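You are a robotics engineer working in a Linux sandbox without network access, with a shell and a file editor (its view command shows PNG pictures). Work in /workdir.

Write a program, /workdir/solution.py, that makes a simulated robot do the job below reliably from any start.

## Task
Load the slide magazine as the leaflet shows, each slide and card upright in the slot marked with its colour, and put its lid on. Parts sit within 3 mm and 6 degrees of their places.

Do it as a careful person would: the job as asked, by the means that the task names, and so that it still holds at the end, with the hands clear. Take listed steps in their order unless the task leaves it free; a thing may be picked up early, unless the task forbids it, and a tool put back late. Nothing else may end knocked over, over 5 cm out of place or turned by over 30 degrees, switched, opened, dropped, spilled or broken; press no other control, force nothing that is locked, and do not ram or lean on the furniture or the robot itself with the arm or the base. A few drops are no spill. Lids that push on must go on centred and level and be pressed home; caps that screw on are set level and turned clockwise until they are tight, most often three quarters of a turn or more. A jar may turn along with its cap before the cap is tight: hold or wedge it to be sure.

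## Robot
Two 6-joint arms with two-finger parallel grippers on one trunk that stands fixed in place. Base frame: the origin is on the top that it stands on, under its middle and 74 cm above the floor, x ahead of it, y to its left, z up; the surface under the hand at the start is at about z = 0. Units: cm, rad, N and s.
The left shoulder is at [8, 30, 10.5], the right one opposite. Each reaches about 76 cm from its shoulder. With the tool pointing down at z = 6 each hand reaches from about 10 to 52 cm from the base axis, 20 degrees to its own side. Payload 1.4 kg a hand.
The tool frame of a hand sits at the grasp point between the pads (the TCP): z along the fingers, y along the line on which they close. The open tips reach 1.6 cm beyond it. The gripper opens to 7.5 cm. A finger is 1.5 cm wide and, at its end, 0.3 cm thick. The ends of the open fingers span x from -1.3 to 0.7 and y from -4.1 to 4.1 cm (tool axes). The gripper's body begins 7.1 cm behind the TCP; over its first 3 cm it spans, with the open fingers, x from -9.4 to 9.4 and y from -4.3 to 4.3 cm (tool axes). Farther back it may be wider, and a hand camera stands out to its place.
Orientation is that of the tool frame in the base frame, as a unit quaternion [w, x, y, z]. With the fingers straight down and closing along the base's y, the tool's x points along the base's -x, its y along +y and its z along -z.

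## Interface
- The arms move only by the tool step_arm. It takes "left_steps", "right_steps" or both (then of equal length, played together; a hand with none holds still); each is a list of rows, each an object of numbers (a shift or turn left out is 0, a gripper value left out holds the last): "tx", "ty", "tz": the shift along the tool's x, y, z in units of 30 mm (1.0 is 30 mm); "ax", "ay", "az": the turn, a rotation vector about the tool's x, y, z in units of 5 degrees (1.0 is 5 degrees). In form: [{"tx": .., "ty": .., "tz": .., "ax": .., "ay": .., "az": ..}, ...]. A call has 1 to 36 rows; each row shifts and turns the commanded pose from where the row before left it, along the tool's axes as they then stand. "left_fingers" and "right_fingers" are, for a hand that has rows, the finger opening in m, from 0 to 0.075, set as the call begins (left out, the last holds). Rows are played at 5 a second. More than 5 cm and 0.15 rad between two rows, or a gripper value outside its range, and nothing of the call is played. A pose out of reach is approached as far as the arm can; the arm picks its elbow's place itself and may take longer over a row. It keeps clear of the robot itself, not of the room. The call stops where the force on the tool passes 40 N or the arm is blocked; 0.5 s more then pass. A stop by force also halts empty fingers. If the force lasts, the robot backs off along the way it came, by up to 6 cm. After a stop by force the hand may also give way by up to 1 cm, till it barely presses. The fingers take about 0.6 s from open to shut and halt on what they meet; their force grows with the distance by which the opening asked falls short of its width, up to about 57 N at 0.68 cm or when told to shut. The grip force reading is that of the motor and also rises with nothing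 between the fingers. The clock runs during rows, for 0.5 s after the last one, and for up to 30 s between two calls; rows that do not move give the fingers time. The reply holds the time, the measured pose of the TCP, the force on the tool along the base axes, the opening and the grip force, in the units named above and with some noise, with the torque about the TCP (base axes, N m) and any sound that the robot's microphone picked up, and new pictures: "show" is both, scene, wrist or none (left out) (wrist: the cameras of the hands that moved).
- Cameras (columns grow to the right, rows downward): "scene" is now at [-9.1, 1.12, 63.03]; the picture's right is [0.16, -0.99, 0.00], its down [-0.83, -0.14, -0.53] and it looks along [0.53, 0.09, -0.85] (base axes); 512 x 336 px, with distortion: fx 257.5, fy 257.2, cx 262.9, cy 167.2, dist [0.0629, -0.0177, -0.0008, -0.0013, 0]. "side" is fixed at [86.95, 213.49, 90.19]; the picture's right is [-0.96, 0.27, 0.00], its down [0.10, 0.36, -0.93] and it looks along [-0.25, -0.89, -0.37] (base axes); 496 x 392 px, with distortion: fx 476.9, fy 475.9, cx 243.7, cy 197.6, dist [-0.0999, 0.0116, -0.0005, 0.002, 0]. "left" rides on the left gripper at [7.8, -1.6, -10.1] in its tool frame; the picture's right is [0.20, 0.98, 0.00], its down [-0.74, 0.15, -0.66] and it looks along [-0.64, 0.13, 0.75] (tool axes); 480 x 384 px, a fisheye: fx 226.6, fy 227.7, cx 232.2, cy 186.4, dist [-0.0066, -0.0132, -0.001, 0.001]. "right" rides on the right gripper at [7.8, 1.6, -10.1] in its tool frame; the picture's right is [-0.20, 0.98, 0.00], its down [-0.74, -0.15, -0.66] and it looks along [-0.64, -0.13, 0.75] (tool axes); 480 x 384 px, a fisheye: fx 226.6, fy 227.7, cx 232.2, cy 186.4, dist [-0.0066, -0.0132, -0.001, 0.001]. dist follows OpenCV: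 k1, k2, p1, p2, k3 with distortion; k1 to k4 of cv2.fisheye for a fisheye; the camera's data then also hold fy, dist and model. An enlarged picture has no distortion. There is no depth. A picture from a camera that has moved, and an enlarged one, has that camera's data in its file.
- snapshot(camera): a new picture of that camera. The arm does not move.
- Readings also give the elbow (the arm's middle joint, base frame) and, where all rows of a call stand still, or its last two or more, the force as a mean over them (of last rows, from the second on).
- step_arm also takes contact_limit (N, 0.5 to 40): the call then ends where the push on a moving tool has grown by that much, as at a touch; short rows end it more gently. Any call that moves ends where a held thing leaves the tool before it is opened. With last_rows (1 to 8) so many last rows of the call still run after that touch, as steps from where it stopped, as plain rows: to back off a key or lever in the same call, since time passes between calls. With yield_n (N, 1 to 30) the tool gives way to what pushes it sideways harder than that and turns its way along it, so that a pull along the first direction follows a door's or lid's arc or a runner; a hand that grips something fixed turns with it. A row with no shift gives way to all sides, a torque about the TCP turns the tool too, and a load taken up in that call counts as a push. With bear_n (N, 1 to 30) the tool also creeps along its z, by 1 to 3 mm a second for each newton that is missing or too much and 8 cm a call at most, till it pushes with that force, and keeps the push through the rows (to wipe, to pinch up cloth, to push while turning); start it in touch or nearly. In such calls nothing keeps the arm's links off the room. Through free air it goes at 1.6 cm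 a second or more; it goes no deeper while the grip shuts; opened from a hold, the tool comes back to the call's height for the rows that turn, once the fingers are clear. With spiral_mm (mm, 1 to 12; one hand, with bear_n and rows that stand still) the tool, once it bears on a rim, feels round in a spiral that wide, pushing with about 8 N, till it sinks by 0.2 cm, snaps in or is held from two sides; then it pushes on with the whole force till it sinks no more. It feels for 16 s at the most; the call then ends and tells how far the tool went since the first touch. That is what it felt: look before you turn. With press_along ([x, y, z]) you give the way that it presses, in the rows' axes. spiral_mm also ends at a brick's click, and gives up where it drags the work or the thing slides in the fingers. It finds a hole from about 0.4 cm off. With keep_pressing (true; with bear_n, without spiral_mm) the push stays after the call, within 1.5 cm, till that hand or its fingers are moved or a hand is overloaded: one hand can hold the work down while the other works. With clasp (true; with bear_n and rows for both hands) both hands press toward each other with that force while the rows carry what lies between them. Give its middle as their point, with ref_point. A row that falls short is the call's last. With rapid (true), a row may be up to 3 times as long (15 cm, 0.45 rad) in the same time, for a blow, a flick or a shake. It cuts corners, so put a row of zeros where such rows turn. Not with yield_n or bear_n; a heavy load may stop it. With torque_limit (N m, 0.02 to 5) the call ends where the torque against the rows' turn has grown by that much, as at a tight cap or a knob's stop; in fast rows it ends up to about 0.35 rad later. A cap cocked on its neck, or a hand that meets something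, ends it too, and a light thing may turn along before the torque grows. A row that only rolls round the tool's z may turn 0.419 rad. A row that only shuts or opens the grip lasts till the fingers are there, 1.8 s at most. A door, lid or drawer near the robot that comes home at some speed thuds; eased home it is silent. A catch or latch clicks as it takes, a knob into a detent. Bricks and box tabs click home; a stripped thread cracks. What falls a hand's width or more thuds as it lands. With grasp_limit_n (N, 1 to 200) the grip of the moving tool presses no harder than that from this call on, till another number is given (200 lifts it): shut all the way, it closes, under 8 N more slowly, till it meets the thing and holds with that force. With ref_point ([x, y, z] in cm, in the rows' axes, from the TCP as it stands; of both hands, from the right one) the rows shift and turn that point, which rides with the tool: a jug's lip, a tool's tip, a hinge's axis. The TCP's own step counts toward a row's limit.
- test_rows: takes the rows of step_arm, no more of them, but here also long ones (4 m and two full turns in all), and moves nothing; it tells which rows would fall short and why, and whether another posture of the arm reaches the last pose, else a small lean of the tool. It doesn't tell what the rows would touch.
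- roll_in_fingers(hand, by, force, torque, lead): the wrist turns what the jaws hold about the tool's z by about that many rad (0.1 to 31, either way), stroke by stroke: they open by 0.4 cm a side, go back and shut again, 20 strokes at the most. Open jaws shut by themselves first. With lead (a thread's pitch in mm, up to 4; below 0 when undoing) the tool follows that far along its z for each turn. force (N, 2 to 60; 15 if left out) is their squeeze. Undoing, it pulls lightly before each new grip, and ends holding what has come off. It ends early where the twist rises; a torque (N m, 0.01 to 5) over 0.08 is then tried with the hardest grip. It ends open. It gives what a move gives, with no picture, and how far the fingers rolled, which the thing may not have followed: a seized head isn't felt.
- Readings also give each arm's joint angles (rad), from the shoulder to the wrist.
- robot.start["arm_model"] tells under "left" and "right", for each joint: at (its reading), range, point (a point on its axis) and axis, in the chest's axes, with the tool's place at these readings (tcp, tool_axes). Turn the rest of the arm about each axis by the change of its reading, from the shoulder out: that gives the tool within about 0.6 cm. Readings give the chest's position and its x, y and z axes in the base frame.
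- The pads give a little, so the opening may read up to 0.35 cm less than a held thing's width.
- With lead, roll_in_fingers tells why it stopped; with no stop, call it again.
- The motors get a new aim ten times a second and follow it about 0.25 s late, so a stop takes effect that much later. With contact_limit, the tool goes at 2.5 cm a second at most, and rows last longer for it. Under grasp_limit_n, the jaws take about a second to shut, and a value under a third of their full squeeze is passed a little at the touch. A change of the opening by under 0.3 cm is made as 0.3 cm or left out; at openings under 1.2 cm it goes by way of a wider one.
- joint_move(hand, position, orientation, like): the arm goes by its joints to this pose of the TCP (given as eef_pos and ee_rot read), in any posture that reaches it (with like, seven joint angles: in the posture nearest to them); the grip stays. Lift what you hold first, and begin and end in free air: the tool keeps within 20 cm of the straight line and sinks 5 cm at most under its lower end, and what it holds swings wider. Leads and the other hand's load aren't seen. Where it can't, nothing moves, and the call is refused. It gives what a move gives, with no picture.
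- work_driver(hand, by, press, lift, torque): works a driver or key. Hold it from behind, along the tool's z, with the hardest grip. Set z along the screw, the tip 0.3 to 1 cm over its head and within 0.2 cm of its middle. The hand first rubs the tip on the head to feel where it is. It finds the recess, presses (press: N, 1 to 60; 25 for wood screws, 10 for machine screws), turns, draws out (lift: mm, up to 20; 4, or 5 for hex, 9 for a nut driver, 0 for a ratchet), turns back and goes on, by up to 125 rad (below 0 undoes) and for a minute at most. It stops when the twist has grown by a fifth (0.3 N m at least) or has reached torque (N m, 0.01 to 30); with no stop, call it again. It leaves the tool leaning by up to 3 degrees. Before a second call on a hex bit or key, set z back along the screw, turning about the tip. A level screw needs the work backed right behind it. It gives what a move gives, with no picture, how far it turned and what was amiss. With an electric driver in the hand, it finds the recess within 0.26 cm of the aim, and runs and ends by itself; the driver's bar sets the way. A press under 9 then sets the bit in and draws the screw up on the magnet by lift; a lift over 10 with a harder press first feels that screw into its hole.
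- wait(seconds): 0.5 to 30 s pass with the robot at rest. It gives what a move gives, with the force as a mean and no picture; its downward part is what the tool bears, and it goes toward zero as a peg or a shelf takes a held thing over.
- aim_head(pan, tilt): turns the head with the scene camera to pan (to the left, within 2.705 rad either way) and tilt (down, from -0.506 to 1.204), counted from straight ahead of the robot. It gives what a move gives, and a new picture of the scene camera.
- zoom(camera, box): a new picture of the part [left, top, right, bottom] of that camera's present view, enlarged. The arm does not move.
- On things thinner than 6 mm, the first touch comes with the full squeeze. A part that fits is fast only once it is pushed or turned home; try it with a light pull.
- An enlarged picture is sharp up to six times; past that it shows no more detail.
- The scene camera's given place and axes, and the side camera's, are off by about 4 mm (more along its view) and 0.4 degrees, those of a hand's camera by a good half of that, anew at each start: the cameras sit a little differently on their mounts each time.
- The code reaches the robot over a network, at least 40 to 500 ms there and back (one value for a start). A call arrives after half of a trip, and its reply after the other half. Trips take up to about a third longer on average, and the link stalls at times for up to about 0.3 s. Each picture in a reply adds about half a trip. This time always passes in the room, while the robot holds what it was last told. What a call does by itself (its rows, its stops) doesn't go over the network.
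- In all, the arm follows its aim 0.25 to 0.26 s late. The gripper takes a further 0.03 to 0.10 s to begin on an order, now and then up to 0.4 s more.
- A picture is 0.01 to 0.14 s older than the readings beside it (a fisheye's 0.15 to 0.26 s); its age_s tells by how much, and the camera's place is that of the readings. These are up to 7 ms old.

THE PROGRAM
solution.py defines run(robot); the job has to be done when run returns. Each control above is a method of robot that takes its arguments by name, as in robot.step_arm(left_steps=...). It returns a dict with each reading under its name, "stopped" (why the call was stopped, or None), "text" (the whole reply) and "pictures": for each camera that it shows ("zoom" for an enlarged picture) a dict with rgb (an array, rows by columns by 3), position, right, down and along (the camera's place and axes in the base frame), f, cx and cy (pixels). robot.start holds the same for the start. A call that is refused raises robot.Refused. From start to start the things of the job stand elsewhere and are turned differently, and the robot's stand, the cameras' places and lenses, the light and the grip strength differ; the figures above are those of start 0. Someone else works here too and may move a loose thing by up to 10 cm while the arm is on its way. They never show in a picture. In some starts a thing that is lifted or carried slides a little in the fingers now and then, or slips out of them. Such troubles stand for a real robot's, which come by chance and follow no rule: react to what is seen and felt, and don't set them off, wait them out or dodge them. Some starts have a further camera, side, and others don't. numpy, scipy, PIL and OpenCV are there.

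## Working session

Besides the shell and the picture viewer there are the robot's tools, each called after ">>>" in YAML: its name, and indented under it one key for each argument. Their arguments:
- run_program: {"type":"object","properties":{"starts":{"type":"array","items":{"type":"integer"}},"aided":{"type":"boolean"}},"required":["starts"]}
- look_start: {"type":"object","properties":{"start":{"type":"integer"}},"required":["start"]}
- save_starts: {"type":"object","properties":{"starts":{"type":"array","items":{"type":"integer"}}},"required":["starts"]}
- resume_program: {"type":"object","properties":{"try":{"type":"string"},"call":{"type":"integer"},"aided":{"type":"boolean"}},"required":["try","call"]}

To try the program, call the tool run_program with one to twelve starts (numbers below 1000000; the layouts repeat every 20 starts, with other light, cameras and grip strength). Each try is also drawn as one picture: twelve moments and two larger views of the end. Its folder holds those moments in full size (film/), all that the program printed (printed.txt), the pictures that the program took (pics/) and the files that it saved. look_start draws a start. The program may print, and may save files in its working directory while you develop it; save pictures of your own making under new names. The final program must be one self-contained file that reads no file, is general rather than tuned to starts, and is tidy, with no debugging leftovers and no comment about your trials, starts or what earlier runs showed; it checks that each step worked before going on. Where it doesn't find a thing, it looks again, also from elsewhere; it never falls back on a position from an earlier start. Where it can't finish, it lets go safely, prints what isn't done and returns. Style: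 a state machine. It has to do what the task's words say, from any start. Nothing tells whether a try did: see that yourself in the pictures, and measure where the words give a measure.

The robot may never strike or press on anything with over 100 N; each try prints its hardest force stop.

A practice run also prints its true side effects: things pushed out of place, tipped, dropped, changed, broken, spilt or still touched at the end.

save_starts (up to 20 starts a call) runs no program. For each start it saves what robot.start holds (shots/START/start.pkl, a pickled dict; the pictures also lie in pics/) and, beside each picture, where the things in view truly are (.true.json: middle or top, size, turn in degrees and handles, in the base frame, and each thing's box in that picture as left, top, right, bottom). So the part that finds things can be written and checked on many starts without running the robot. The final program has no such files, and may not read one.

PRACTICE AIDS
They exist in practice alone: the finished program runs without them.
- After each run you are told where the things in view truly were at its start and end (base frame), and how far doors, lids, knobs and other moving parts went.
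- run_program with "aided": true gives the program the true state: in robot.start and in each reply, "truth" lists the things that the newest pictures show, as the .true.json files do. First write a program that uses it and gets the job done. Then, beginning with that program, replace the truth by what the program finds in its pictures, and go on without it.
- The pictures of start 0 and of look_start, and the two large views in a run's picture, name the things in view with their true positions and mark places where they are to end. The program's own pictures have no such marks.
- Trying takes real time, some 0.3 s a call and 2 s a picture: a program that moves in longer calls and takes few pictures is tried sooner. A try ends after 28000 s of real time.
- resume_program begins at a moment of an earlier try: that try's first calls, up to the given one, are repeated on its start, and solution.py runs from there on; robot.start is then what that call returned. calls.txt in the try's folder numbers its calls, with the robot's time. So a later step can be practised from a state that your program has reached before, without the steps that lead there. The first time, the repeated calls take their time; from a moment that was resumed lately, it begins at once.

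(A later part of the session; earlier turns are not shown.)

```bash
cd /workdir/dev; wc -l p[0-9]*.py; cat p6_arm.py
```

```text
    12 p0_head.py
   194 p1_geom.py
   104 p2_kin.py
   274 p3_fit.py
   175 p4_kit.py
   169 p4b_fallen.py
    80 p5_belief.py
   292 p6_arm.py
   256 p7_cell.py
   323 p8_plan.py
   358 p9_job.py
  2237 total

# ---------------------------------------------------------------- an arm

FRICTION_LAG = np.array([[-6, -16, -19, -13, -11, -9], [6, 14, 12, 11, 13, 10]]) / 1000
STICK_SLIP = np.array([2.0, 3.0, 3.5, 2.5, 2.5, 2.5]) / 1000
STIFFNESS = np.array([80, 85, 82, 15, 10, 10.0])
SWING, SHOULDER = np.eye(6)[:2]
ROW_UNITS = np.r_[[3.0] * 3, [np.radians(5)] * 3]
ARM_ERRORS = np.diag(np.r_[[0.025, 0.025, 0.025, 0.04, 0.03, 0.03], [0.3] * 3, [0.008] * 3, [3e-4, 3e-4, 1e-3],
                           [0.001, 0.001]] ** 2)
WOBBLE = np.diag(np.array([0.0015, 0.0012, 0.0012, 0.002, 0.002, 0.002]) ** 2)


class Trouble(Exception):
    """A step didn't work."""


class Arm:
    """Moves one arm along joint paths, making up for its friction and for the errors of its readings."""

    def __init__(self, robot, hand, belief):
        self.robot, self.hand, self.belief = robot, hand, belief
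        self.chain, self.wide = Chain(robot.start, hand), Picture(robot.start["pictures"][hand])
        self.keys = [(hand, "errors"), (hand, "wobble"), (hand, "fingers")]
        for key, spread in zip(self.keys, (ARM_ERRORS, WOBBLE, spread_of(0.25, 0.3))):
            belief.renew(key, spread)
        self.lag, self.way, self.held = FRICTION_LAG.copy(), np.zeros(6), None
        self.take(robot.start)
        self.aim, self.in_step, self.tuned = self.read, False, False

    @property
    def doubt(self):
        """About how far off its camera may be, in cm and in degrees."""
        return 0.5 if self.tuned else 2.5

    def find_fingers(self):
        """Learns from a picture at rest how the camera sits on the hand."""
        self.take(self.robot.wait(seconds=1))
        self.wide = Picture(self.robot.snapshot(camera=self.hand)["pictures"][self.hand])
        self.chain.camera = inv(self.chain.forward(self.read)) @ self.wide.T
        sight = self.keys, lambda: inv(self.lens)
        T, _, spread = self.belief.expect(*sight)
        match = Fitter(self.wide, fingers_shape(self.opening), T).find(spread)
        if match.score > 0.5:
            self.belief.learn(*sight, match)

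    def distrust(self, times=12):
        """Allows for the larger errors of its readings in an unusual posture."""
        self.belief.loosen(self.keys[1], times * WOBBLE)

    def take(self, reply):
        self.reply, self.opening = reply, reply[self.hand + "_opening"]
        q = np.array(reply[self.hand + "_joint angles"])[JOINTS]
        off = reply[self.hand + "_eef_pos"] - self.chain.forward(q)[:3, 3]
        self.read = q + np.linalg.pinv(self.chain.jacobian(q)[:3], 0.05) @ off

    def offsets(self, q):
        """True less read joint angles: fixed errors, sag under the arm's weight, and play in the gears."""
        errors = self.belief[self.keys[0]]
        *joints, (tcp, _) = self.chain.frames(q)
        out = np.zeros(np.shape(q)) + errors[:6] + self.belief[self.keys[1]]
        for j, (p, _) in enumerate(joints):
            out[..., j + 1] += errors[12 + j] * (np.linalg.norm((tcp - p)[..., :2], axis=-1) - (30, 30, 8)[j])
        out[..., [0, 4]] += (errors[15:] - [0.0025, 0.0014]) * self.way[[0, 4]]
        return out

    @property
    def mount(self):
        """The true tool frame, in the one that the chain gives."""
        return self.chain.camera @ twist(self.belief[self.keys[0]][6:12]) @ inv(self.lens)

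    @property
    def lens(self):
        """The camera in the true tool frame."""
        return twist(self.belief[self.keys[2]]) @ self.chain.camera

    @property
    def q(self):
        return self.read + self.offsets(self.read)

    @property
    def T(self):
        return self.chain.forward(self.q) @ self.mount

    @property
    def eye(self):
        return self.T @ self.lens

    def solve(self, T):
        """True joint angles for these poses of the tool, and their room to the limits."""
        q, room = self.chain.inverse(T @ inv(self.mount))
        return q, np.where(room > -0.3, self.room(q), room)

    def room(self, q):
        return self.chain.room(q - self.offsets(q))

    def raised(self, T, least, most):
        """The pose T raised by most, or by as much as the arm can reach."""
        heights = np.arange(max(most, least + 0.1), least, -0.5)
        room = self.solve(np.array([shift(0, 0, height) @ T for height in heights]))[1]
        return shift(0, 0, heights[room > 0.07].max(initial=least)) @ T

    def line(self, *poses, step=0.5):
        """The joint path along straight lines from where the tool is through these poses."""
        out = [self.T]
        for T in poses:
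            A, (cm, rad) = out[-1], apart(out[-1], T)
            out += [between(A, T, s) for s in np.linspace(0, 1, 2 + int(max(cm, 25 * rad) / step))[1:]]
        return self.solve(np.array(out))[0]

    def sync(self):
        """Sets the commanded pose, which a stop leaves unknown, to where the arm is."""
        self.aim = np.clip(self.read, self.chain.limits[:, 0] + 0.03, self.chain.limits[:, 1] - 0.03)
        T = self.chain.forward(self.aim)
        quaternion = np.roll(Rotation.from_matrix(T[:3, :3]).as_quat(), 1)
        self.take(self.robot.joint_move(hand=self.hand, position=T[:3, 3].tolist(), orientation=quaternion.tolist()))
        self.belief.renew(self.keys[1], WOBBLE)
        self.in_step = True

    def rows(self, path, speed):
        """Commanded joint angles, row by row, along a path of true ones."""
        path = np.where(np.ptp(path, axis=0) > 1e-6, path - self.offsets(path), self.read)
        poses = self.chain.forward(path)
        steps = np.array([apart(A, B) for A, B in zip(poses, poses[1:])]) * [1, 27]
        along = np.r_[0, np.cumsum(np.maximum(steps.max(1), 25 * np.abs(np.diff(path, axis=0)).max(1)) + 1e-9)]
        count = int(np.ceil(along[-1] / speed))
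        if count > 2:
            paces = np.minimum(1, (np.minimum(np.arange(count + 2), np.arange(count + 2)[::-1]) + 1) / 2.6)
        else:
            paces = np.ones(count)
        at = np.cumsum(paces) / paces.sum() * along[-1]
        wanted = np.stack([np.interp(at, along, path[:, j]) for j in range(6)], 1)
        lag, last, aims = self.aim - self.read, self.read, []
        lag = np.where(np.abs(wanted - last).max(0) < 0.001, np.clip(lag, *0.5 * self.lag), lag)
        for q in wanted:
            change = np.where(np.abs(q - last) < 0.001, 0, q - last)
            lag = np.where(change > 0, np.maximum(lag, self.lag[1]), lag)
            lag = np.where(change < 0, np.minimum(lag, self.lag[0]), lag)
            lag = np.where(np.abs(q - self.read) > 0.012, np.clip(lag, *self.lag), lag)
            self.way, last = np.clip(self.way + change / 0.003, -1, 1), last + change
            aims.append(last + lag)
        return aims + aims[-1:] * 2

    def play(self, wanted, **options):
        """Sends the rows that take the commanded pose through these joint angles."""
        aims = [self.aim]
        for aim in np.clip(wanted, self.chain.limits[:, 0] + 0.005, self.chain.limits[:, 1] - 0.005):
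            cm, rad = apart(self.chain.forward(aims[-1]), self.chain.forward(aim))
            aims += list(np.linspace(aims[-1], aim, 2 + int(max(cm / 4.2, rad / 0.13)))[1:])
        aims = aims[1:]
        for first in range(0, len(aims), 36):
            poses = self.chain.forward(np.array([self.aim, *aims[first:first + 36]]))
            rows = [dict(zip(("tx", "ty", "tz", "ax", "ay", "az"), (untwist(inv(A) @ B) / ROW_UNITS).tolist()))
                    for A, B in zip(poses, poses[1:])]
            self.take(self.robot.step_arm(**{self.hand + "_steps": rows}, **options))
            self.aim = aims[first:first + 36][-1]
            if self.reply["stopped"]:
                self.aim, self.in_step = self.read, False
                raise Trouble(f"the {self.hand} arm was stopped: {self.reply['stopped']}")

    def follow(self, path, speed=3.0, opening=None, **options):
        """Follows a path of true joint angles at speed cm a row."""
        before = self.read
        if opening is not None:
            options[self.hand + "_fingers"] = opening / 100
        self.play(self.rows(path, speed), **options)
        if np.abs(self.aim - self.read).max() > 0.1:
            self.in_step = False
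            raise Trouble(f"the {self.hand} arm is held up")
        moved = self.read - before
        self.belief.renew(self.keys[1], WOBBLE, keep=0.97 * np.exp(-np.abs(moved).max() / 0.4))
        for side, sign in enumerate((-1, 1)):
            surprise = np.clip(self.aim - self.read - self.lag[side], -0.004, 0.004)
            self.lag[side] += 0.3 * surprise * (sign * moved > 0.02) * (self.way == sign)

    def go(self, *poses, speed=1.0, **options):
        self.follow(self.line(*poses), speed, **options)

    def nudge(self, T, point, speed=0.5, **options):
        """Moves toward the pose T with as few joints as will do, for each one that breaks loose adds an error."""
        q = self.q
        J = self.chain.jacobian(q)
        J[:3] += np.cross(J[3:].T, apply(self.T, point) - self.chain.forward(q)[:3, 3]).T
        J /= np.array([0.08, 0.08, 0.2, 0.02, 0.02, 0.025])[:, None]
        want, choices = J @ (self.solve(T)[0] - q), []
        for used in grid(*[[0, 1]] * 6)[1:]:
            change = np.linalg.lstsq(J * used, want, rcond=None)[0]
            cost = ((J @ change - want) ** 2).sum() + ((J * used * STICK_SLIP) ** 2).sum()
            choices.append((cost + 9 * (self.chain.room(self.read + change) < 0.02), change))
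        self.follow(np.linspace(q, q + min(choices, key=lambda o: o[0])[1], 4), speed, **options)

    def lever(self, q, point):
        """How far a point of the tool is from the shoulder, seen from above."""
        return np.hypot(*(apply(self.chain.forward(q) @ self.mount, point) - self.chain.frames(q)[0][0])[:2])

    def dip(self, point, down):
        """Lowers a point of the tool by the shoulder alone: friction holds the other joints, so it keeps its course."""
        self.follow(np.linspace(self.q, self.q + SHOULDER * down / self.lever(self.q, point), 4), 0.3)

    def stalled(self):
        """Whether the shoulder trails its command by more than friction makes it."""
        return self.aim[1] - self.read[1] > 0.033

    def push(self, force):
        """Bears down with the fingertips, by commanding each joint as far on as it gives under that force."""
        J, tool = self.chain.jacobian(self.read), self.chain.forward(self.read)[:3, 2]
        give = -force * (J[:3] + np.cross(J[3:].T, TIP * tool).T)[2] / 100 / STIFFNESS
        self.play([*np.linspace(self.aim, self.read + give, 4)[1:], self.read + give])
        self.belief.renew(self.keys[1], 4 * WOBBLE)

    def miss(self, T, point):
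        """How far the tool is from the pose T, in cm at a point of it; height and tilt count for less."""
        away = turn_of(self.T[:3, :3] @ T[:3, :3].T)
        return np.linalg.norm(np.r_[(apply(self.T, point) - apply(T, point)) * [1, 1, 0.35], 2.5 * away])

    def settle(self, T, point, within, tries=5):
        for _ in range(tries):
            if self.miss(T, point) > within:
                self.nudge(T, point)

    def grip(self, opening, rows=3, **options):
        self.play([self.aim] * rows, **{self.hand + "_fingers": opening / 100}, **options)

    def let_go(self, opening):
        self.held = None
        self.grip(min(opening, 7.5))

    def faces(self, T):
        """Whether the place T lies well within the view of the hand's camera."""
        x, y, z = (inv(self.eye) @ T)[:3, 3]
        return np.hypot(x / 1.4, y) < z

    def picture(self, points=None):
        """A picture of the hand's camera: enlarged to show these points, or else the whole view."""
        if points is None:
            picture = Picture(self.robot.snapshot(camera=self.hand)["pictures"][self.hand])
        else:
            box = self.wide.frame(apply(inv(self.eye), points))
            picture = Picture(self.robot.zoom(camera=self.hand, box=box)["pictures"]["zoom"])
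        read = self.chain.inverse(picture.T @ inv(self.chain.camera))[0]
        if np.abs(read - self.read).max() < 0.05:
            self.read = read
        return picture

    def boxes(self):
        """What of the hand may hide things from its camera."""
        T, gap = self.T, self.opening / 2
        boxes = [Box.spanning((x, side * gap * (gap > 0.3), z), (0.75, side * (gap + thick), -7)) for side in (-1, 1)
                 for x, thick, z in ((-0.6, 0.3, 1.5), (-1.4, 0.5, 0.3), (-2.6, 0.8, -1.3), (-4.5, 1.5, -3.2))]
        return [box.at(T) for box in boxes + [Box.spanning((-9.4, -4.3, -11), (1.4, 4.3, -6.6))]]

    def balls(self, q, opening=None):
        """Centres and radii of the balls that fill the arm: with what it holds, or else at the given opening."""
        hand = self.chain.hand_balls(self.opening if opening is None else opening)
        if self.held and opening is None:
            filling = self.held.shape.filling()
            hand = np.vstack([hand, np.c_[apply(self.held.local, filling[:, :3]), filling[:, 3]]])
        return self.chain.balls(q, np.c_[apply(self.mount, hand[:, :3]), hand[:, 3]])


class Head:
    """The scene camera."""

    keys, doubt = ["head"], 0.4

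    def __init__(self, robot, belief):
        self.robot, self.belief = robot, belief
        self.wide = Picture(robot.start["pictures"]["scene"])
        belief.renew("head", spread_of([0.4, 0.4, 0.7], 0.4))

    @property
    def eye(self):
        return self.wide.T @ twist(self.belief["head"])

    def aim(self, pan, tilt):
        reply = self.robot.aim_head(pan=float(np.clip(pan, -2.6, 2.6)), tilt=float(np.clip(tilt, 0, 1.2)))
        self.wide = Picture(reply["pictures"]["scene"])
        self.belief.loosen("head", spread_of(0.02, 0.05))

    def faces(self, T):
        """It can turn to any place below it."""
        return T[2, 3] < self.eye[2, 3]

    def picture(self, points=None):
        """The whole view as the head turned, or one enlarged to show these points; it turns to them if it has to."""
        if points is None:
            return self.wide
        if not self.wide.inside(self.wide.project(points), 8).all():
            x, y, z = points.mean(0) - self.eye[:3, 3]
            self.aim(np.arctan2(y, x), np.arctan2(-z, np.hypot(x, y)))
        box = self.wide.frame(apply(inv(self.eye), points))
        return Picture(self.robot.zoom(camera="scene", box=box)["pictures"]["zoom"])
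```

```bash
cd /workdir/dev; cat p8_plan.py
```

```text
# ---------------------------------------------------------------- parts, grips and plans

PADS, DRAWN_BACK = shift(0, 0, 1), shift(0, 0, -6)
TILTS = np.radians(np.arange(-45, 76, 5))
STANDING_UP, LYING = shift(z=SLIDE[2]), pose(turn([np.pi / 2, 0, 0]), (0, 0, SLIDE[1]))
ON_ITS_SIDE, UPSIDE_DOWN = pose(turn([0, np.pi / 2, 0]), (-2.8, 0, 3.3)), pose(turn([0, np.pi, 0]), (0, 0, 7.18))
KEELED_OVER = shift(0.6) @ pose(turn([0, 0.53, 0])) @ shift(-0.6) @ UPSIDE_DOWN


class Grip:
    """A way to hold a part that is in some stance on the table.

    The fingertips reach down to a frame above the table, tilted about the line that they close on.
    """

    def __init__(self, stance, frame, tilt, width, opening, force, cost):
        R = turn([0, tilt, 0]) @ np.diag([1.0, -1, -1])
        self.T = inv(stance) @ frame @ pose(R, 0.65 * abs(np.sin(tilt)) * UP - R @ (0.08, 0, TIP))
        self.stance, self.upright, self.lying = stance, stance[2, 2] > 0.9, abs(stance[2, 1]) > 0.9
        self.width, self.opening, self.force, self.cost = width, opening, force, cost + (tilt - 0.2) ** 2

    def spread(self, cm, degrees):
        """The spread of a held part's pose that goes with this spread between the pads; one that lay may be skew."""
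        return carried(spread_of(cm, degrees) + spread_of(0, [3, 0, 0]) * self.lying, inv(self.T @ PADS))

    def lifted(self, T, height):
        """The part's pose T, raised as nearly straight up as the gap between the fingers leads."""
        across = (T @ self.T)[:3, 1]
        return shift(*height * (UP - across[2] * across) / np.sqrt(1.0001 - across[2] ** 2)) @ T


def families(stance, frame, *rest, along=0.0):
    """Two families of grips, with the camera on either side; those of one family differ only in their tilt."""
    return [[Grip(stance, side @ shift(along), tilt, *rest) for tilt in TILTS] for side in (frame, frame @ HALF_TURN)]


class Part(Thing):
    """A thing that goes to its seat on the magazine.

    Heights are those of its foot above the seat: at clear it moves freely, at mouth it enters, and at free it is let
    go. It comes down by way of the heights and side steps in descent, which keep it off the slides that are in.
    After a fall it rests in about one of its stances, or stands in a berth of some thing; lost is where to look for it.
    """

    def __init__(self, *thing):
        super().__init__(*thing)
        self.status, self.failed, self.origin, self.lost, self.fallen = "waiting", [], None, None, False

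    @property
    def title(self):
        return self.name if self.name in ("lid", "card") else self.name + " slide"

    @property
    def loose(self):
        """Whether it may be at any turn: it has fallen, or is in a hand."""
        return self.fallen or isinstance(self.holder, Arm)

    def surroundings(self, margin):
        return apply(self.T, self.shape.boxes[0].grown(margin).corners())

    def rise(self, T):
        """How far it has to be lifted from the pose T to pass over everything."""
        return CRUISE + 0.4 - apply(T, self.shape.corners())[:, 2].min()


class Slide(Part):
    foot, clear, mouth, free, descent = np.array([0, 0, -SLIDE[2]]), 3.7, 2.0, 1.0, ((4.3, -1.4), (3.7, -0.6))
    seating_force, seated = 3, carried(spread_of([0.06, 0.03, 0.03], [1.2, 0.5, 0.5]), shift(0, 0, 1.6))
    berths = {"magazine": np.vstack([slot(k) @ ON_EACH_EDGE for k in range(len(ORDER))]),
              "rack": np.vstack([shift(x, y, z + SLIDE[2]) @ ON_EACH_EDGE
                                 for y, z in GROOVES for x in np.arange(-15, 15, 0.3)])}

    def __init__(self, belief, k, *place):
        super().__init__(belief, ORDER[k], slide_shape(ORDER[k]), *place)
        self.seat, self.stances = slot(k), [(stance, slide_face(self.name)) for stance in (LYING, STANDING_UP)]

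    def sequels(self, way, ways):
        """The ways in which it can be taken on from the table: it only stands between fingers on its faces."""
        return [way] if way.grips[0].width < 1 else []

    def grips(self):
        """By its faces or its sides, at the top or, if loose, anywhere; in the magazine, with the fingers close."""
        edges = STANDING_UP @ ON_EACH_EDGE[:4 if self.loose else 1]
        if isinstance(self.holder, Thing) and self.holder.name == "magazine":
            return [grips for stance in edges for grips in families(stance, shift(z=3.9), 0.3, 1.3, 30, 0)]
        grips, (force, cost) = [], (3, 6) if self.name == "card" else (15, 3)
        for stance in edges:
            grips += families(stance, shift(z=3.9), 0.3, 2.4, 30, 0)
            grips += families(stance, shift(z=3.9), 0.3, 2.4, 30, 0.4, along=1.5)
        grips += families(STANDING_UP, shift(z=3.8) @ QUARTER_TURN, 5.0, 7.0, force, cost)
        tall = np.ptp(self.shape.corners()[:, 2])
        for stance, z in product((LYING, LYING @ HALF_TURN) if self.loose else (), (-0.4, 0.1)):
            for y in (-1.2, 0, 1.2):
                grips += families(stance, flat(0, y, np.pi / 2, z), 5.0, 6.6, force, 3 + z + abs(y) / 3)
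            grips += families(stance, shift(0, SLIDE[2] - tall / 2, z), tall, tall + 1.6, force, 4 + z)
        return grips


class Lid(Part):
    foot, clear, mouth, free, descent, seat = np.zeros(3), 5.6, 1.4, 0.45, ((5.6, 0.0),), LID_SEAT
    seating_force, seated = 25, spread_of([0.04, 0.04, 0.3], [1.5, 2, 0.4])
    stances = [(stance, lid_top()) for stance in (np.eye(4), UPSIDE_DOWN, KEELED_OVER)] + [(ON_ITS_SIDE, lid_side())]
    berths = {}

    def sequels(self, way, ways):
        return ways if way.grips[0].upright else []

    def grips(self):
        """By its bar; if loose, also across a wall from the rim to the top, or by a wall at the rim."""
        grips = families(np.eye(4), shift(z=5.85) @ QUARTER_TURN, 1.2, 4.0, 50, 0)
        grips += families(np.eye(4), shift(z=5.85), 5.0, 7.5, 50, 0.6)
        for way in (np.eye(4), HALF_TURN) if self.loose else ():
            for y in (-4, 4):
                grips += families(ON_ITS_SIDE @ way, flat(0, y, np.pi / 2, 5.2), 5.6, 7.5, 40, 1.5)
            for frame in (flat(3.2, 0, np.pi / 2, 5.7), shift(0, 6.25, 5.7)):
                grips += [family[:19] for family in families(UPSIDE_DOWN @ way, frame, 0.22, 3.0, 30, 2)]
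        return grips


class Plan:
    """An arm takes a part by a grip to a seat: on a base, on the table, or in the air. Another plan may follow.

    A plan with no seat just lifts the part.
    """

    def __init__(self, arm, part, grip, base, seat, cost):
        self.arm, self.part, self.grip, self.base, self.seat = arm, part, grip, base, seat
        self.cost, self.then, self.in_air, self.tries, self.taps = cost, None, False, 0, 0

    def taking(self, height=0.0):
        return self.grip.lifted(self.part.T, height) @ self.grip.T

    def held(self):
        """The part's pose in the tool frame, as it is or as it will be."""
        return self.part.local if self.part.holder is self.arm else inv(self.grip.T)

    def placing(self, height=0.0, aside=0.0):
        return (self.base.T if self.base else np.eye(4)) @ shift(0, aside, height) @ self.seat @ inv(self.held())

    def foot(self):
        """The held part's foot, in the tool frame."""
        return apply(self.part.local, self.part.foot)

    def offset(self):
        """Where the held part's foot is from its place, along the axes of the base."""
        away = apply(self.arm.T, self.foot()) - apply(self.placing(), self.foot())
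        return away @ self.base.T[:3, :3] if self.base else away

    def hover(self):
        """The tool's pose from which a dip takes the part's foot through the mouth of its seat."""
        arm = self.arm
        q = arm.solve(self.placing(self.part.mouth))[0]
        return arm.chain.forward(q - SHOULDER * max(0.018, 0.5 / arm.lever(q, self.foot()))) @ arm.mount

    def lower(self, goal):
        """Lowers the held part to this height in a few dips, unless the arm stalls."""
        arm, mouth = self.arm, self.part.mouth
        lever = arm.lever(arm.q, self.foot())
        for _ in range(5):
            height = self.offset()[2]
            if height < goal + 0.25:
                break
            if height > mouth or lever > 28:
                arm.dip(self.foot(), height - max(goal, min(mouth - 0.01 * lever, height - 0.02 * lever)))
            else:
                arm.nudge(self.placing(max(goal, height - 0.5)), self.foot(), 0.15)
            if arm.stalled():
                break

    def leave(self):
        """From now on the part is taken to stand in its seat."""
        self.part.put(self.seat, self.part.seated, self.base)
        self.part.status, self.part.fallen = "placed", False

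    def close(self):
        """Shuts the fingers; from now on the part is taken to lie between them."""
        arm, part, grip = self.arm, self.part, self.grip
        arm.grip(0, 6, grasp_limit_n=grip.force)
        if not self.holds():
            raise Trouble(f"the fingers missed the {part.title}")
        off = untwist(inv(arm.T @ PADS) @ self.taking() @ PADS) * [1, 0, 1, 0, 1, 0]
        part.put(PADS @ twist(off) @ inv(grip.T @ PADS), grip.spread([0.1, 0.01, 0.08], [0.3, 0.8, 0.3]), arm)
        arm.held = part

    def holds(self):
        return abs(self.arm.opening + 0.02 - 0.98 * self.grip.width) < 0.12 + 0.05 * self.grip.width


class Way:
    """What it costs one arm to handle a part with each grip of a family."""

    def __init__(self, cell, part, arm, grips):
        self.cell, self.part, self.arm, self.grips = cell, part, arm, grips
        self.others = [thing for thing in cell.things if thing is not part]
        self.seats, magazine = (part.seat, part.seat @ HALF_TURN), cell.magazine.T
        far = max(0, np.linalg.norm(magazine[:3, 3] - arm.chain.foot) - 40) / 10
        places = [magazine @ shift(0, aside, height) for height, aside in ((part.free + 0.5, 0), part.descent[0])]
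        self.seating = np.full((2, len(grips)), np.inf)
        if grips[0].upright:
            self.seating = np.array([self.effort(places @ seat, grips[0].width) for seat in self.seats])
            self.seating += far + 0.5 * (not arm.tuned)

    def effort(self, poses, opening):
        """How hard it is to hold the part at these poses, and to lift it from the last one over everything."""
        held, top = np.array([grip.T for grip in self.grips]), shift(0, 0, self.part.rise(poses[-1])) @ poses[-1]
        q, room = self.arm.solve(np.array([T @ held for T in (*poses, top)]))
        gap, reached = np.full(room.shape, -1.0), room > 0
        if reached.any():
            gap[reached] = self.cell.clearance(self.arm, q[reached], self.others, opening=opening, alone=True)
        barred = (room < 0.02) | (gap < -0.4) if self.arm.held else (room < 0.06) | (gap < 0)
        cost = np.where(barred, np.inf, 0.05 / np.maximum(room, 0.01) + 0.3 / np.maximum(gap + 0.2, 0.05))
        return cost[:-1].max(0) + np.minimum(0.3 * cost[-1], 1.5)

    def taking(self, T):
        failed = [plan.grip.T for plan in self.part.failed if plan.arm is self.arm]
        costs = [grip.cost + 0.5 * sum(apart(grip.T, other)[1] < 0.2 for other in failed) for grip in self.grips]
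        return self.effort((T, self.grips[0].lifted(T, 3)), self.grips[0].opening) + costs

    def holding(self, plan):
        """No cost for the grip that a plan has the part in, and no way to the others."""
        return np.where([plan.arm is self.arm and np.allclose(grip.T, plan.grip.T) for grip in self.grips], 0, np.inf)

    def onward(self, costs):
        """The best plan to the part's seat, where each grip has cost this much so far."""
        total = self.seating + costs
        seat, grip = np.unravel_index(total.argmin(), total.shape)
        return Plan(self.arm, self.part, self.grips[grip], self.cell.magazine, self.seats[seat], total.min())

    def lifting(self, costs):
        return Plan(self.arm, self.part, self.grips[costs.argmin()], None, None, costs.min())

    def stopovers(self, costs):
        """Plans that stand the part on the bare table, in easy reach."""
        chain, boxes = self.arm.chain, self.cell.obstacles(self.arm, self.others)
        stance = self.grips[0].stance
        half = np.abs(apply(stance, self.part.shape.corners())).max(0)[:2] + 2
        footprint = grid(*np.outer(half, np.linspace(-1, 1, 5)), [0])
        swings, yaws = chain.side * np.arange(-0.8, 1.1, 0.2), np.arange(8) * np.pi / 4
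        for reach, swing, yaw in grid([24, 30, 36, 42], swings, yaws):
            spot = flat(*chain.foot[:2], swing) @ flat(reach, 0, yaw)
            points, spot = apply(spot, footprint), spot @ stance
            if all(box.distance(points).min() > 1 for box in boxes) and self.cell.on_table(points):
                total = costs + self.taking(spot)
                if total.min() < np.inf:
                    yield Plan(self.arm, self.part, self.grips[total.argmin()], None, spot, total.min())


def cheapest(plans):
    return min(plans, key=lambda plan: plan.cost)


def possible(plans):
    """The plans that can be carried out, the cheapest first."""
    return sorted((plan for plan in plans if plan.cost < np.inf), key=lambda plan: plan.cost)


def meeting_places(cell, giver):
    """Poses of a tool, between the arms, in which it can hold a part out and draw back; and their joint angles."""
    points = cell.random.uniform([24, -14, 13], [42, 14, 27], (5000, 3))
    poses = pose(Rotation.random(len(points), cell.random).as_matrix(), points)
    q, room = giver.solve(np.array([poses, poses @ DRAWN_BACK]))
    good = np.flatnonzero((room.min(0) > 0.2) & (poses[:, 2, 2] < 0.2))
    good = good[cell.clearance(giver, q[:, good], cell.things, CRUISE, alone=True).min(0) > 1]
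    return poses[good], q[0, good]


def hand_overs(cell, plan, ways):
    """Plans that pass the part from the grip of a plan to the other hand, one for each of its ways that will do."""
    giver, taker, part = plan.arm, cell.other(plan.arm), plan.part
    poses, holding = meeting_places(cell, giver)
    (theirs, radii), poses = giver.balls(holding, plan.grip.opening), poses @ plan.held()
    others = [thing for thing in cell.things if thing is not part]
    for way in [way for way in ways if way.arm is taker and len(poses)]:
        offers, onward = [], way.seating.min(0) if way.grips[0].upright else np.zeros(len(way.grips))
        for k in np.flatnonzero(onward < np.inf)[::1 if way.grips[0].upright else 3]:
            grip = way.grips[k]
            q, room = taker.solve(np.array([poses @ grip.T, poses @ grip.T @ DRAWN_BACK]))
            costs = np.where(room.min(0) > 0.15, 0.1 / room.min(0) + 0.05 * poses[:, 2, 3], np.inf)
            best = np.argsort(costs)[:6]
            mine, sizes = taker.balls(q[0, best], grip.opening)
            gaps = np.linalg.norm(mine[:, :, None] - theirs[best, None], axis=-1) - sizes[:, None] - radii
            gaps = np.minimum((gaps - berth(sizes[:, None], radii)).min((1, 2)),
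                              cell.clearance(taker, q[:, best], others, CRUISE, grip.opening, alone=True).min(0))
            costs = np.where(gaps > 0, costs[best] + 0.3 / (np.abs(gaps) + 0.2), np.inf) + grip.cost + onward[k]
            offers.append(Plan(giver, part, plan.grip, None, poses[best[costs.argmin()]], costs.min()))
            offers[-1].in_air, offers[-1].then = True, Plan(taker, part, grip, None, None, 0)
        yield from possible(offers)[:1]


def relays(cell, plan, ways, starts):
    """Plans that lead, by passing the part from hand to hand, to a grip in which it can be seated."""
    seating = [way for way in ways if way.seating.min() < np.inf]
    if plan:
        direct = list(hand_overs(cell, plan, seating))
        if direct:
            return direct
        steps = hand_overs(cell, plan, [way for way in ways if not way.grips[0].upright])
    else:
        steps = [way.lifting(starts[way]) for way in ways]
    steps = possible(steps)[:20] if seating else []
    for step in steps:
        step.cost += min((offer.cost for offer in hand_overs(cell, step.then or step, seating)), default=20)
    return steps


def best_plan(cell, part, plan=None, final=True):
    """The best plan for a part, from where it stands or from the grip of a plan; if not final, just to the table."""
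    ways = [Way(cell, part, arm, grips) for arm in cell.arms for grips in part.grips()]
    starts = {way: way.holding(plan) if plan else way.taking(part.T) for way in ways}
    plans = [way.onward(starts[way]) for way in ways if final]
    if not possible(plans):
        for way in ways:
            sequels = [sequel for sequel in part.sequels(way, ways) if sequel.seating.min() < np.inf]
            for stop in way.stopovers(starts[way]) if starts[way].min() < np.inf and (sequels or not final) else ():
                if final:
                    stop.then = cheapest(sequel.onward(sequel.taking(stop.seat)) for sequel in sequels)
                    stop.cost += stop.then.cost
                plans.append(stop)
    plans = possible(plans) or possible(relays(cell, plan, ways, starts) if final else [])
    if not plans:
        raise Trouble(f"the {part.title} can't be brought to its place")
    return plans[0]
```

```bash
cd /workdir/dev; cat p9_job.py
```

```text
# ---------------------------------------------------------------- the job

ASKEW = spread_of([0.15, 0.2, 0.6], [0, 5, 0])
LEANING = carried(spread_of([0.1, 0.15, 0.02], [5, 0.2, 2]), shift(0, 0, SLIDE[2]))
MOST_TROUBLES = 20


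class Job(Cell):
    """Each state does one step, checks it, and returns the next state."""

    def __init__(self, robot):
        super().__init__(robot)
        self.magazine, self.lid, self.racks, self.parts, self.plan = None, None, [], [], None
        self.troubles, self.vain_searches, self.helping = 0, 0, None

    def run(self):
        state = self.start
        while state:
            try:
                state = state()
            except (Trouble, self.robot.Refused) as trouble:
                print("Trouble:", trouble)
                self.troubles += 1
                for arm in self.arms:
                    arm.in_step &= isinstance(trouble, Trouble)
                state = self.recover if self.troubles < MOST_TROUBLES + 3 else self.report

    # ---- looks

    def see_magazine(self, arm):
        self.belief.loosen(self.magazine, JOSTLED)
        picture = arm.picture(apply(self.magazine.T, grid([-5.2, 5.2], [-7, 7], [DECK])))
        if not self.see(arm, picture, self.magazine, 0.42, STANDING):
            raise Trouble("the magazine isn't where it was")

    def see_held(self):
        plan, arm, part = self.plan, self.plan.arm, self.plan.part
        if not plan.holds():
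            raise Trouble(f"the {part.title} has left the fingers")
        picture = arm.picture(part.surroundings(0.9))
        return self.see(arm, picture, part, 0.45, plan.grip.spread([0.35, 0, 0.35], [0, 5, 0]))

    def see_part(self, margin):
        """Looks at the part to be taken, and at what it stands in; tells how far from its known place it was."""
        arm, part = self.plan.arm, self.plan.part
        base, before = part.holder or part, inv(arm.T) @ part.T
        self.belief.loosen(base, base.own(JOSTLED))
        picture = arm.picture(part.surroundings(margin))
        there = self.see(arm, picture, base, 0.35, base.own(STANDING))
        if part.holder:
            there = self.see(arm, picture, part, 0.45 if there else 0.6)
        if not there:
            raise Trouble(f"the {part.title} isn't where it was")
        return apart(before, inv(arm.T) @ part.T)[0]

    def find(self, kind, name, shape, **options):
        self.things.append(kind(self.belief, name, shape, self.seek(name, shape, self.things, **options), STANDING))
        return self.things[-1]

    # ---- states

    def start(self):
        for arm in self.arms:
            arm.find_fingers()
        return self.survey

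    def survey(self):
        """Finds the things on the table."""
        self.things, full = [], loaded(rack_shape(), [("slide", seat) for seat in SEATS])
        self.park(*self.arms)
        self.head.aim(0, 1.0)
        self.overview = self.head.wide
        self.leaflet = self.find(Thing, "leaflet", leaflet_shape(), margin=0)
        self.magazine = self.find(Thing, "magazine", magazine_shape())
        self.racks = [self.find(Thing, "rack", full) for _ in range(2)]
        self.lid = self.find(Lid, "lid", lid_shape(), yaw=25)
        self.things.remove(self.leaflet)
        return self.identify

    def identify(self):
        """Tells the slides apart by their colours, from one place after another while two might be mixed up."""
        misfits = {(rack, k): [] for rack in self.racks for k in range(len(SEATS))}
        for viewer in self.lookouts():
            for rack in [rack for rack in self.racks if viewer.faces(rack.T)]:
                picture = viewer.picture(apply(rack.T, 1.15 * rack.shape.corners()))
                if self.see(viewer, picture, rack, 0.4):
                    hiding = self.hiding(viewer, [])
                    for k, seat in enumerate(SEATS):
                        misfits[rack, k] += colour_misfits(picture, inv(viewer.eye) @ rack.T @ seat, hiding)
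            order, lead = sort_by_colour(misfits.values())
            if lead > 0.15:
                break
        if lead < 0.03:
            raise Trouble("the slides can't be told apart")
        places = [(SEATS[k], IN_GROOVE, rack) for rack, k in misfits]
        slides = [Slide(self.belief, k, *places[i]) for k, i in enumerate(order)]
        self.things, self.parts = self.things + slides, slides + [self.lid]
        for rack in self.racks:
            rack.shape = rack_shape()
        return self.choose

    def choose(self):
        """Plans for the next part in the leaflet's order."""
        part = next((part for part in self.parts if part.status != "done"), None)
        held = any(arm.held for arm in self.arms)
        if not held and (not part or self.troubles >= MOST_TROUBLES):
            return self.finish
        if part.status == "placed":
            return self.inspect
        self.plan = best_plan(self, part, self.plan if held else None, self.troubles < MOST_TROUBLES)
        self.park(self.other(self.plan.arm))
        if not self.plan.arm.tuned and (self.plan.then or self.plan).base:
            return self.tune
        return self.offer if self.plan.in_air else self.carry if held else self.approach

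    def tune(self):
        """Learns the errors of an arm's readings from views of the magazine."""
        plan = self.plan.then or self.plan
        arm, (more, opening) = plan.arm, (3, None) if plan.arm.held else (0, plan.grip.opening)
        for height, aside in ((7.5, -3), (6, 2)):
            q, room = arm.solve(arm.raised(plan.placing(more, aside), 4, height))
            if room > 0:
                self.travel(arm, q, opening)
                self.see_magazine(arm)
        self.plan.arm.tuned = True
        return self.choose

    def approach(self):
        plan, arm = self.plan, self.plan.arm
        self.travel(arm, arm.solve(plan.taking(3.3))[0], plan.grip.opening)
        if plan.part.fallen:
            arm.distrust()
        if self.see_part(4.0) > 1.5:
            return self.choose
        arm.go(plan.taking(1.6), plan.taking())
        if self.see_part(1.8) > 1.0:
            raise Trouble(f"the {plan.part.title} has moved")
        return self.grasp

    def grasp(self):
        plan, arm, part = self.plan, self.plan.arm, self.plan.part
        arm.settle(plan.taking(), (0, 0, TIP), 0.15, 3)
        if plan.grip.lying:
            arm.dip((0, 0, TIP), 0.4 + arm.T[2, 3] - plan.taking()[2, 3])
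        origin = part.local, IN_GROOVE if part.holder else part.own(STANDING), part.holder
        plan.close()
        part.origin = origin
        arm.go(shift(0, 0, 2) @ arm.T, arm.raised(arm.T, 2.5, part.rise(part.T)), speed=1.5)
        self.see_held()
        return self.choose if plan.seat is None else self.carry

    def offer(self):
        """Holds the part out to the other hand, which looks at it from a few sides."""
        plan, part, taking, taker = self.plan, self.plan.part, self.plan.then, self.plan.then.arm
        self.troubles += 1
        self.travel(plan.arm, plan.arm.solve(plan.placing())[0])
        self.see_held()
        plan.arm.distrust(200)
        sights = 0
        for aside in (6, -6, 0):
            view = taking.taking() @ shift(y=aside) @ DRAWN_BACK
            if not aside or self.free(taker, view):
                self.travel(taker, taker.solve(view)[0], taking.grip.opening)
                taker.distrust()
                sights += self.see(taker, taker.picture(part.surroundings(2 + taker.doubt)), part, 0.5)
        if not sights:
            raise Trouble(f"the {taker.hand} hand doesn't see the {part.title}")
        return self.take_over

    def take_over(self):
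        giving, plan = self.plan, self.plan.then
        arm, part, self.helping = plan.arm, plan.part, plan
        for back in (3, 0):
            arm.go(plan.taking() @ shift(z=-back))
            if not self.see(arm, arm.picture(part.surroundings(1.8)), part, 0.4):
                raise Trouble(f"the {arm.hand} hand doesn't see the {part.title}")
        arm.settle(plan.taking(), (0, 0, TIP), 0.15, 3)
        plan.close()
        self.plan, self.helping, giving.arm.held = plan, giving, None
        self.withdraw()
        self.see_held()
        return self.choose

    def withdraw(self):
        """Opens the hand that has been helping at a part, and draws it back."""
        arm, opening, self.helping = self.helping.arm, self.helping.grip.opening, None
        arm.let_go(opening)
        arm.go(arm.T @ DRAWN_BACK)

    def carry(self):
        plan, arm, part = self.plan, self.plan.arm, self.plan.part
        over = plan.placing(0, part.descent[0][1] if plan.base else 0)
        self.travel(arm, arm.solve(arm.raised(over, part.clear, part.rise(over @ part.local)))[0])
        self.see_held()
        if not plan.base:
            return self.set_down
        before = inv(arm.T) @ self.magazine.T
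        self.see_magazine(arm)
        return self.choose if apart(before, inv(arm.T) @ self.magazine.T)[0] > 1.5 else self.align

    def align(self):
        plan, arm, part = self.plan, self.plan.arm, self.plan.part
        arm.go(*[plan.placing(*place) for place in part.descent], plan.hover())
        if plan.offset()[2] > part.mouth + 2:
            raise Trouble(f"the {part.title} has landed on the slides")
        self.see_held()
        self.see_magazine(arm)
        arm.settle(plan.hover(), plan.foot(), 0.1)
        return self.insert

    def insert(self):
        """Lowers the part into the mouth of its seat; where it catches, lifts it for a fresh look."""
        plan, arm, part = self.plan, self.plan.arm, self.plan.part
        plan.lower(part.free)
        self.see_held()
        self.see_magazine(arm)
        _, aside, height = plan.offset()
        if height < part.free + 0.45 and abs(aside) < 0.35:
            return self.press if part is self.lid else self.release
        plan.tries += 1
        if plan.tries == 4:
            raise Trouble(f"the {part.title} doesn't go in")
        arm.go(shift(0, 0, part.clear - height) @ arm.T)
        return self.align

    def press(self):
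        for force in (4, 10, 18, 25, 10, 0):
            self.plan.arm.push(force)
        return self.release

    def release(self):
        plan, arm = self.plan, self.plan.arm
        plan.leave()
        arm.let_go(plan.grip.width + 0.6)
        arm.go(shift(0, 0, 2.8) @ arm.T, speed=1.5)
        return self.inspect

    def inspect(self):
        """Checks, from where the camera sees it aslant, that the part stands in its seat."""
        plan, arm, part = self.plan, self.plan.arm, self.plan.part
        above = plan.placing(2.8 + part.free)
        side = np.sign((inv(part.T) @ above @ arm.lens)[1, 3]) * part.T[:3, 1]
        views = [shift(*aside * side) @ above for aside in (3, -6, 6, 0)]
        for view in [view for view in views if self.free(arm, view)] or [arm.T]:
            self.travel(arm, arm.solve(view)[0], plan.grip.width + 0.6)
            self.see_magazine(arm)
            if self.see(arm, arm.picture(part.surroundings(0.9)), part, 0.5, ASKEW):
                along, aside, height = (inv(plan.seat) @ part.local)[:3, 3]
                if max(abs(along), abs(aside), height) < 0.35:
                    part.status = "done"
                    return self.choose
                if max(abs(along), abs(aside)) < 0.5 and plan.taps < 2:
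                    return self.tap
                part.status = "waiting"
                raise Trouble(f"the {part.title} stands beside its seat")
        part.status, part.lost = "waiting", part.T[:3, 3]
        raise Trouble(f"the {part.title} isn't in its seat")

    def tap(self):
        """Pushes a part that stands too high down with the shut fingertips."""
        plan, arm, part = self.plan, self.plan.arm, self.plan.part
        plan.taps += 1
        top = apply(part.T, part.shape.corners()[:, 2].max() * UP)
        R = plan.placing()[:3, :3]
        over = pose(R, top + 1.2 * UP - TIP * R[:, 2])
        arm.go(shift(0, 0, 1) @ over, over, opening=0)
        arm.dip((0, 0, TIP), 1.2 + (inv(plan.seat) @ part.local)[2, 3])
        arm.push(part.seating_force)
        arm.go(shift(0, 0, 2.5) @ arm.T)
        plan.leave()
        return self.inspect

    def set_down(self):
        """Puts the part on the table."""
        plan, arm, part = self.plan, self.plan.arm, self.plan.part
        arm.go(plan.placing(3), plan.placing(1.2))
        plan.lower(-0.4)
        self.see_held()
        on_edge = plan.grip.width < 1
        part.put(levelled(part.T @ inv(plan.grip.stance)) @ plan.grip.stance, part.own(JOSTLED) + LEANING * on_edge)
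        arm.let_go(plan.grip.width + 0.6)
        if plan.then and on_edge:
            self.plan = plan.then
            return self.tilt
        arm.go(shift(0, 0, 3) @ arm.T)
        return self.choose

    def tilt(self):
        """Tilts the hand to its next grip, while the slide stands between the fingers."""
        arm, part = self.plan.arm, self.plan.part
        arm.go(self.plan.taking())
        self.see(arm, arm.picture(part.surroundings(1.8)), part, 0.5)
        return self.grasp

    def recover(self):
        """Lifts the hand off the work and clears the view."""
        if not self.plan:
            return self.survey if self.troubles < 3 else self.report
        plan, arm, part = self.plan, self.plan.arm, self.plan.part
        if self.helping:
            self.helping.arm.sync()
            self.withdraw()
        arm.sync()
        if arm.held and not plan.holds():
            arm.held = None
            if plan.base and np.linalg.norm(plan.offset()[:2]) < 2:
                plan.leave()
            else:
                part.lost = part.T[:3, 3]
                part.put(*part.origin)
        if part.status == "waiting" and not arm.held:
            part.failed.append(plan)
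            self.belief.loosen(part, 4 * IN_GROOVE)
            if part.lost is None and (not part.holder or len(part.failed) > 1):
                part.lost = part.T[:3, 3]
        if not arm.held and arm.opening < plan.grip.width + 0.4:
            arm.let_go(plan.grip.width + 0.6)
        rise = part.rise(part.T) if arm.held else CRUISE + TIP - arm.T[2, 3]
        if rise > 0:
            arm.go(arm.raised(arm.T, 1, rise + 0.6))
        self.park(*self.arms)
        return self.search

    def search(self):
        """Checks the things that stand on the table, and finds those again that have been moved."""
        part = self.plan.part
        standing = [thing for thing in self.things if not thing.holder and thing is not part]
        for thing in standing:
            shape = self.outline(thing)[0]
            if not self.see(self.head, self.head.picture(apply(thing.T, 1.2 * shape.corners())), thing, 0.4, STANDING):
                others = [other for other in standing if other is not thing]
                thing.put(self.seek(thing.name, shape, others, yaw=15), STANDING)
        return self.choose if part.lost is None else self.retrieve

    def retrieve(self):
        """Finds a part that has fallen, or that isn't where it was."""
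        part = self.plan.part
        T = self.seek_lost(part)
        if T is None:
            print(f"The {part.title} isn't in sight.")
            self.vain_searches += 1
        else:
            self.lay(part, T)
        part.lost, part.fallen = None, True
        return self.choose if self.vain_searches < 2 else self.finish

    def finish(self):
        self.park(*self.arms)
        return self.report

    def report(self):
        missing = [part.title for part in self.parts if part.status != "done"] if self.parts else ["all the parts"]
        print("Not in place: " + ", ".join(missing) if missing else "The magazine is loaded and its lid is on.")


def run(robot):
    Job(robot).run()
```

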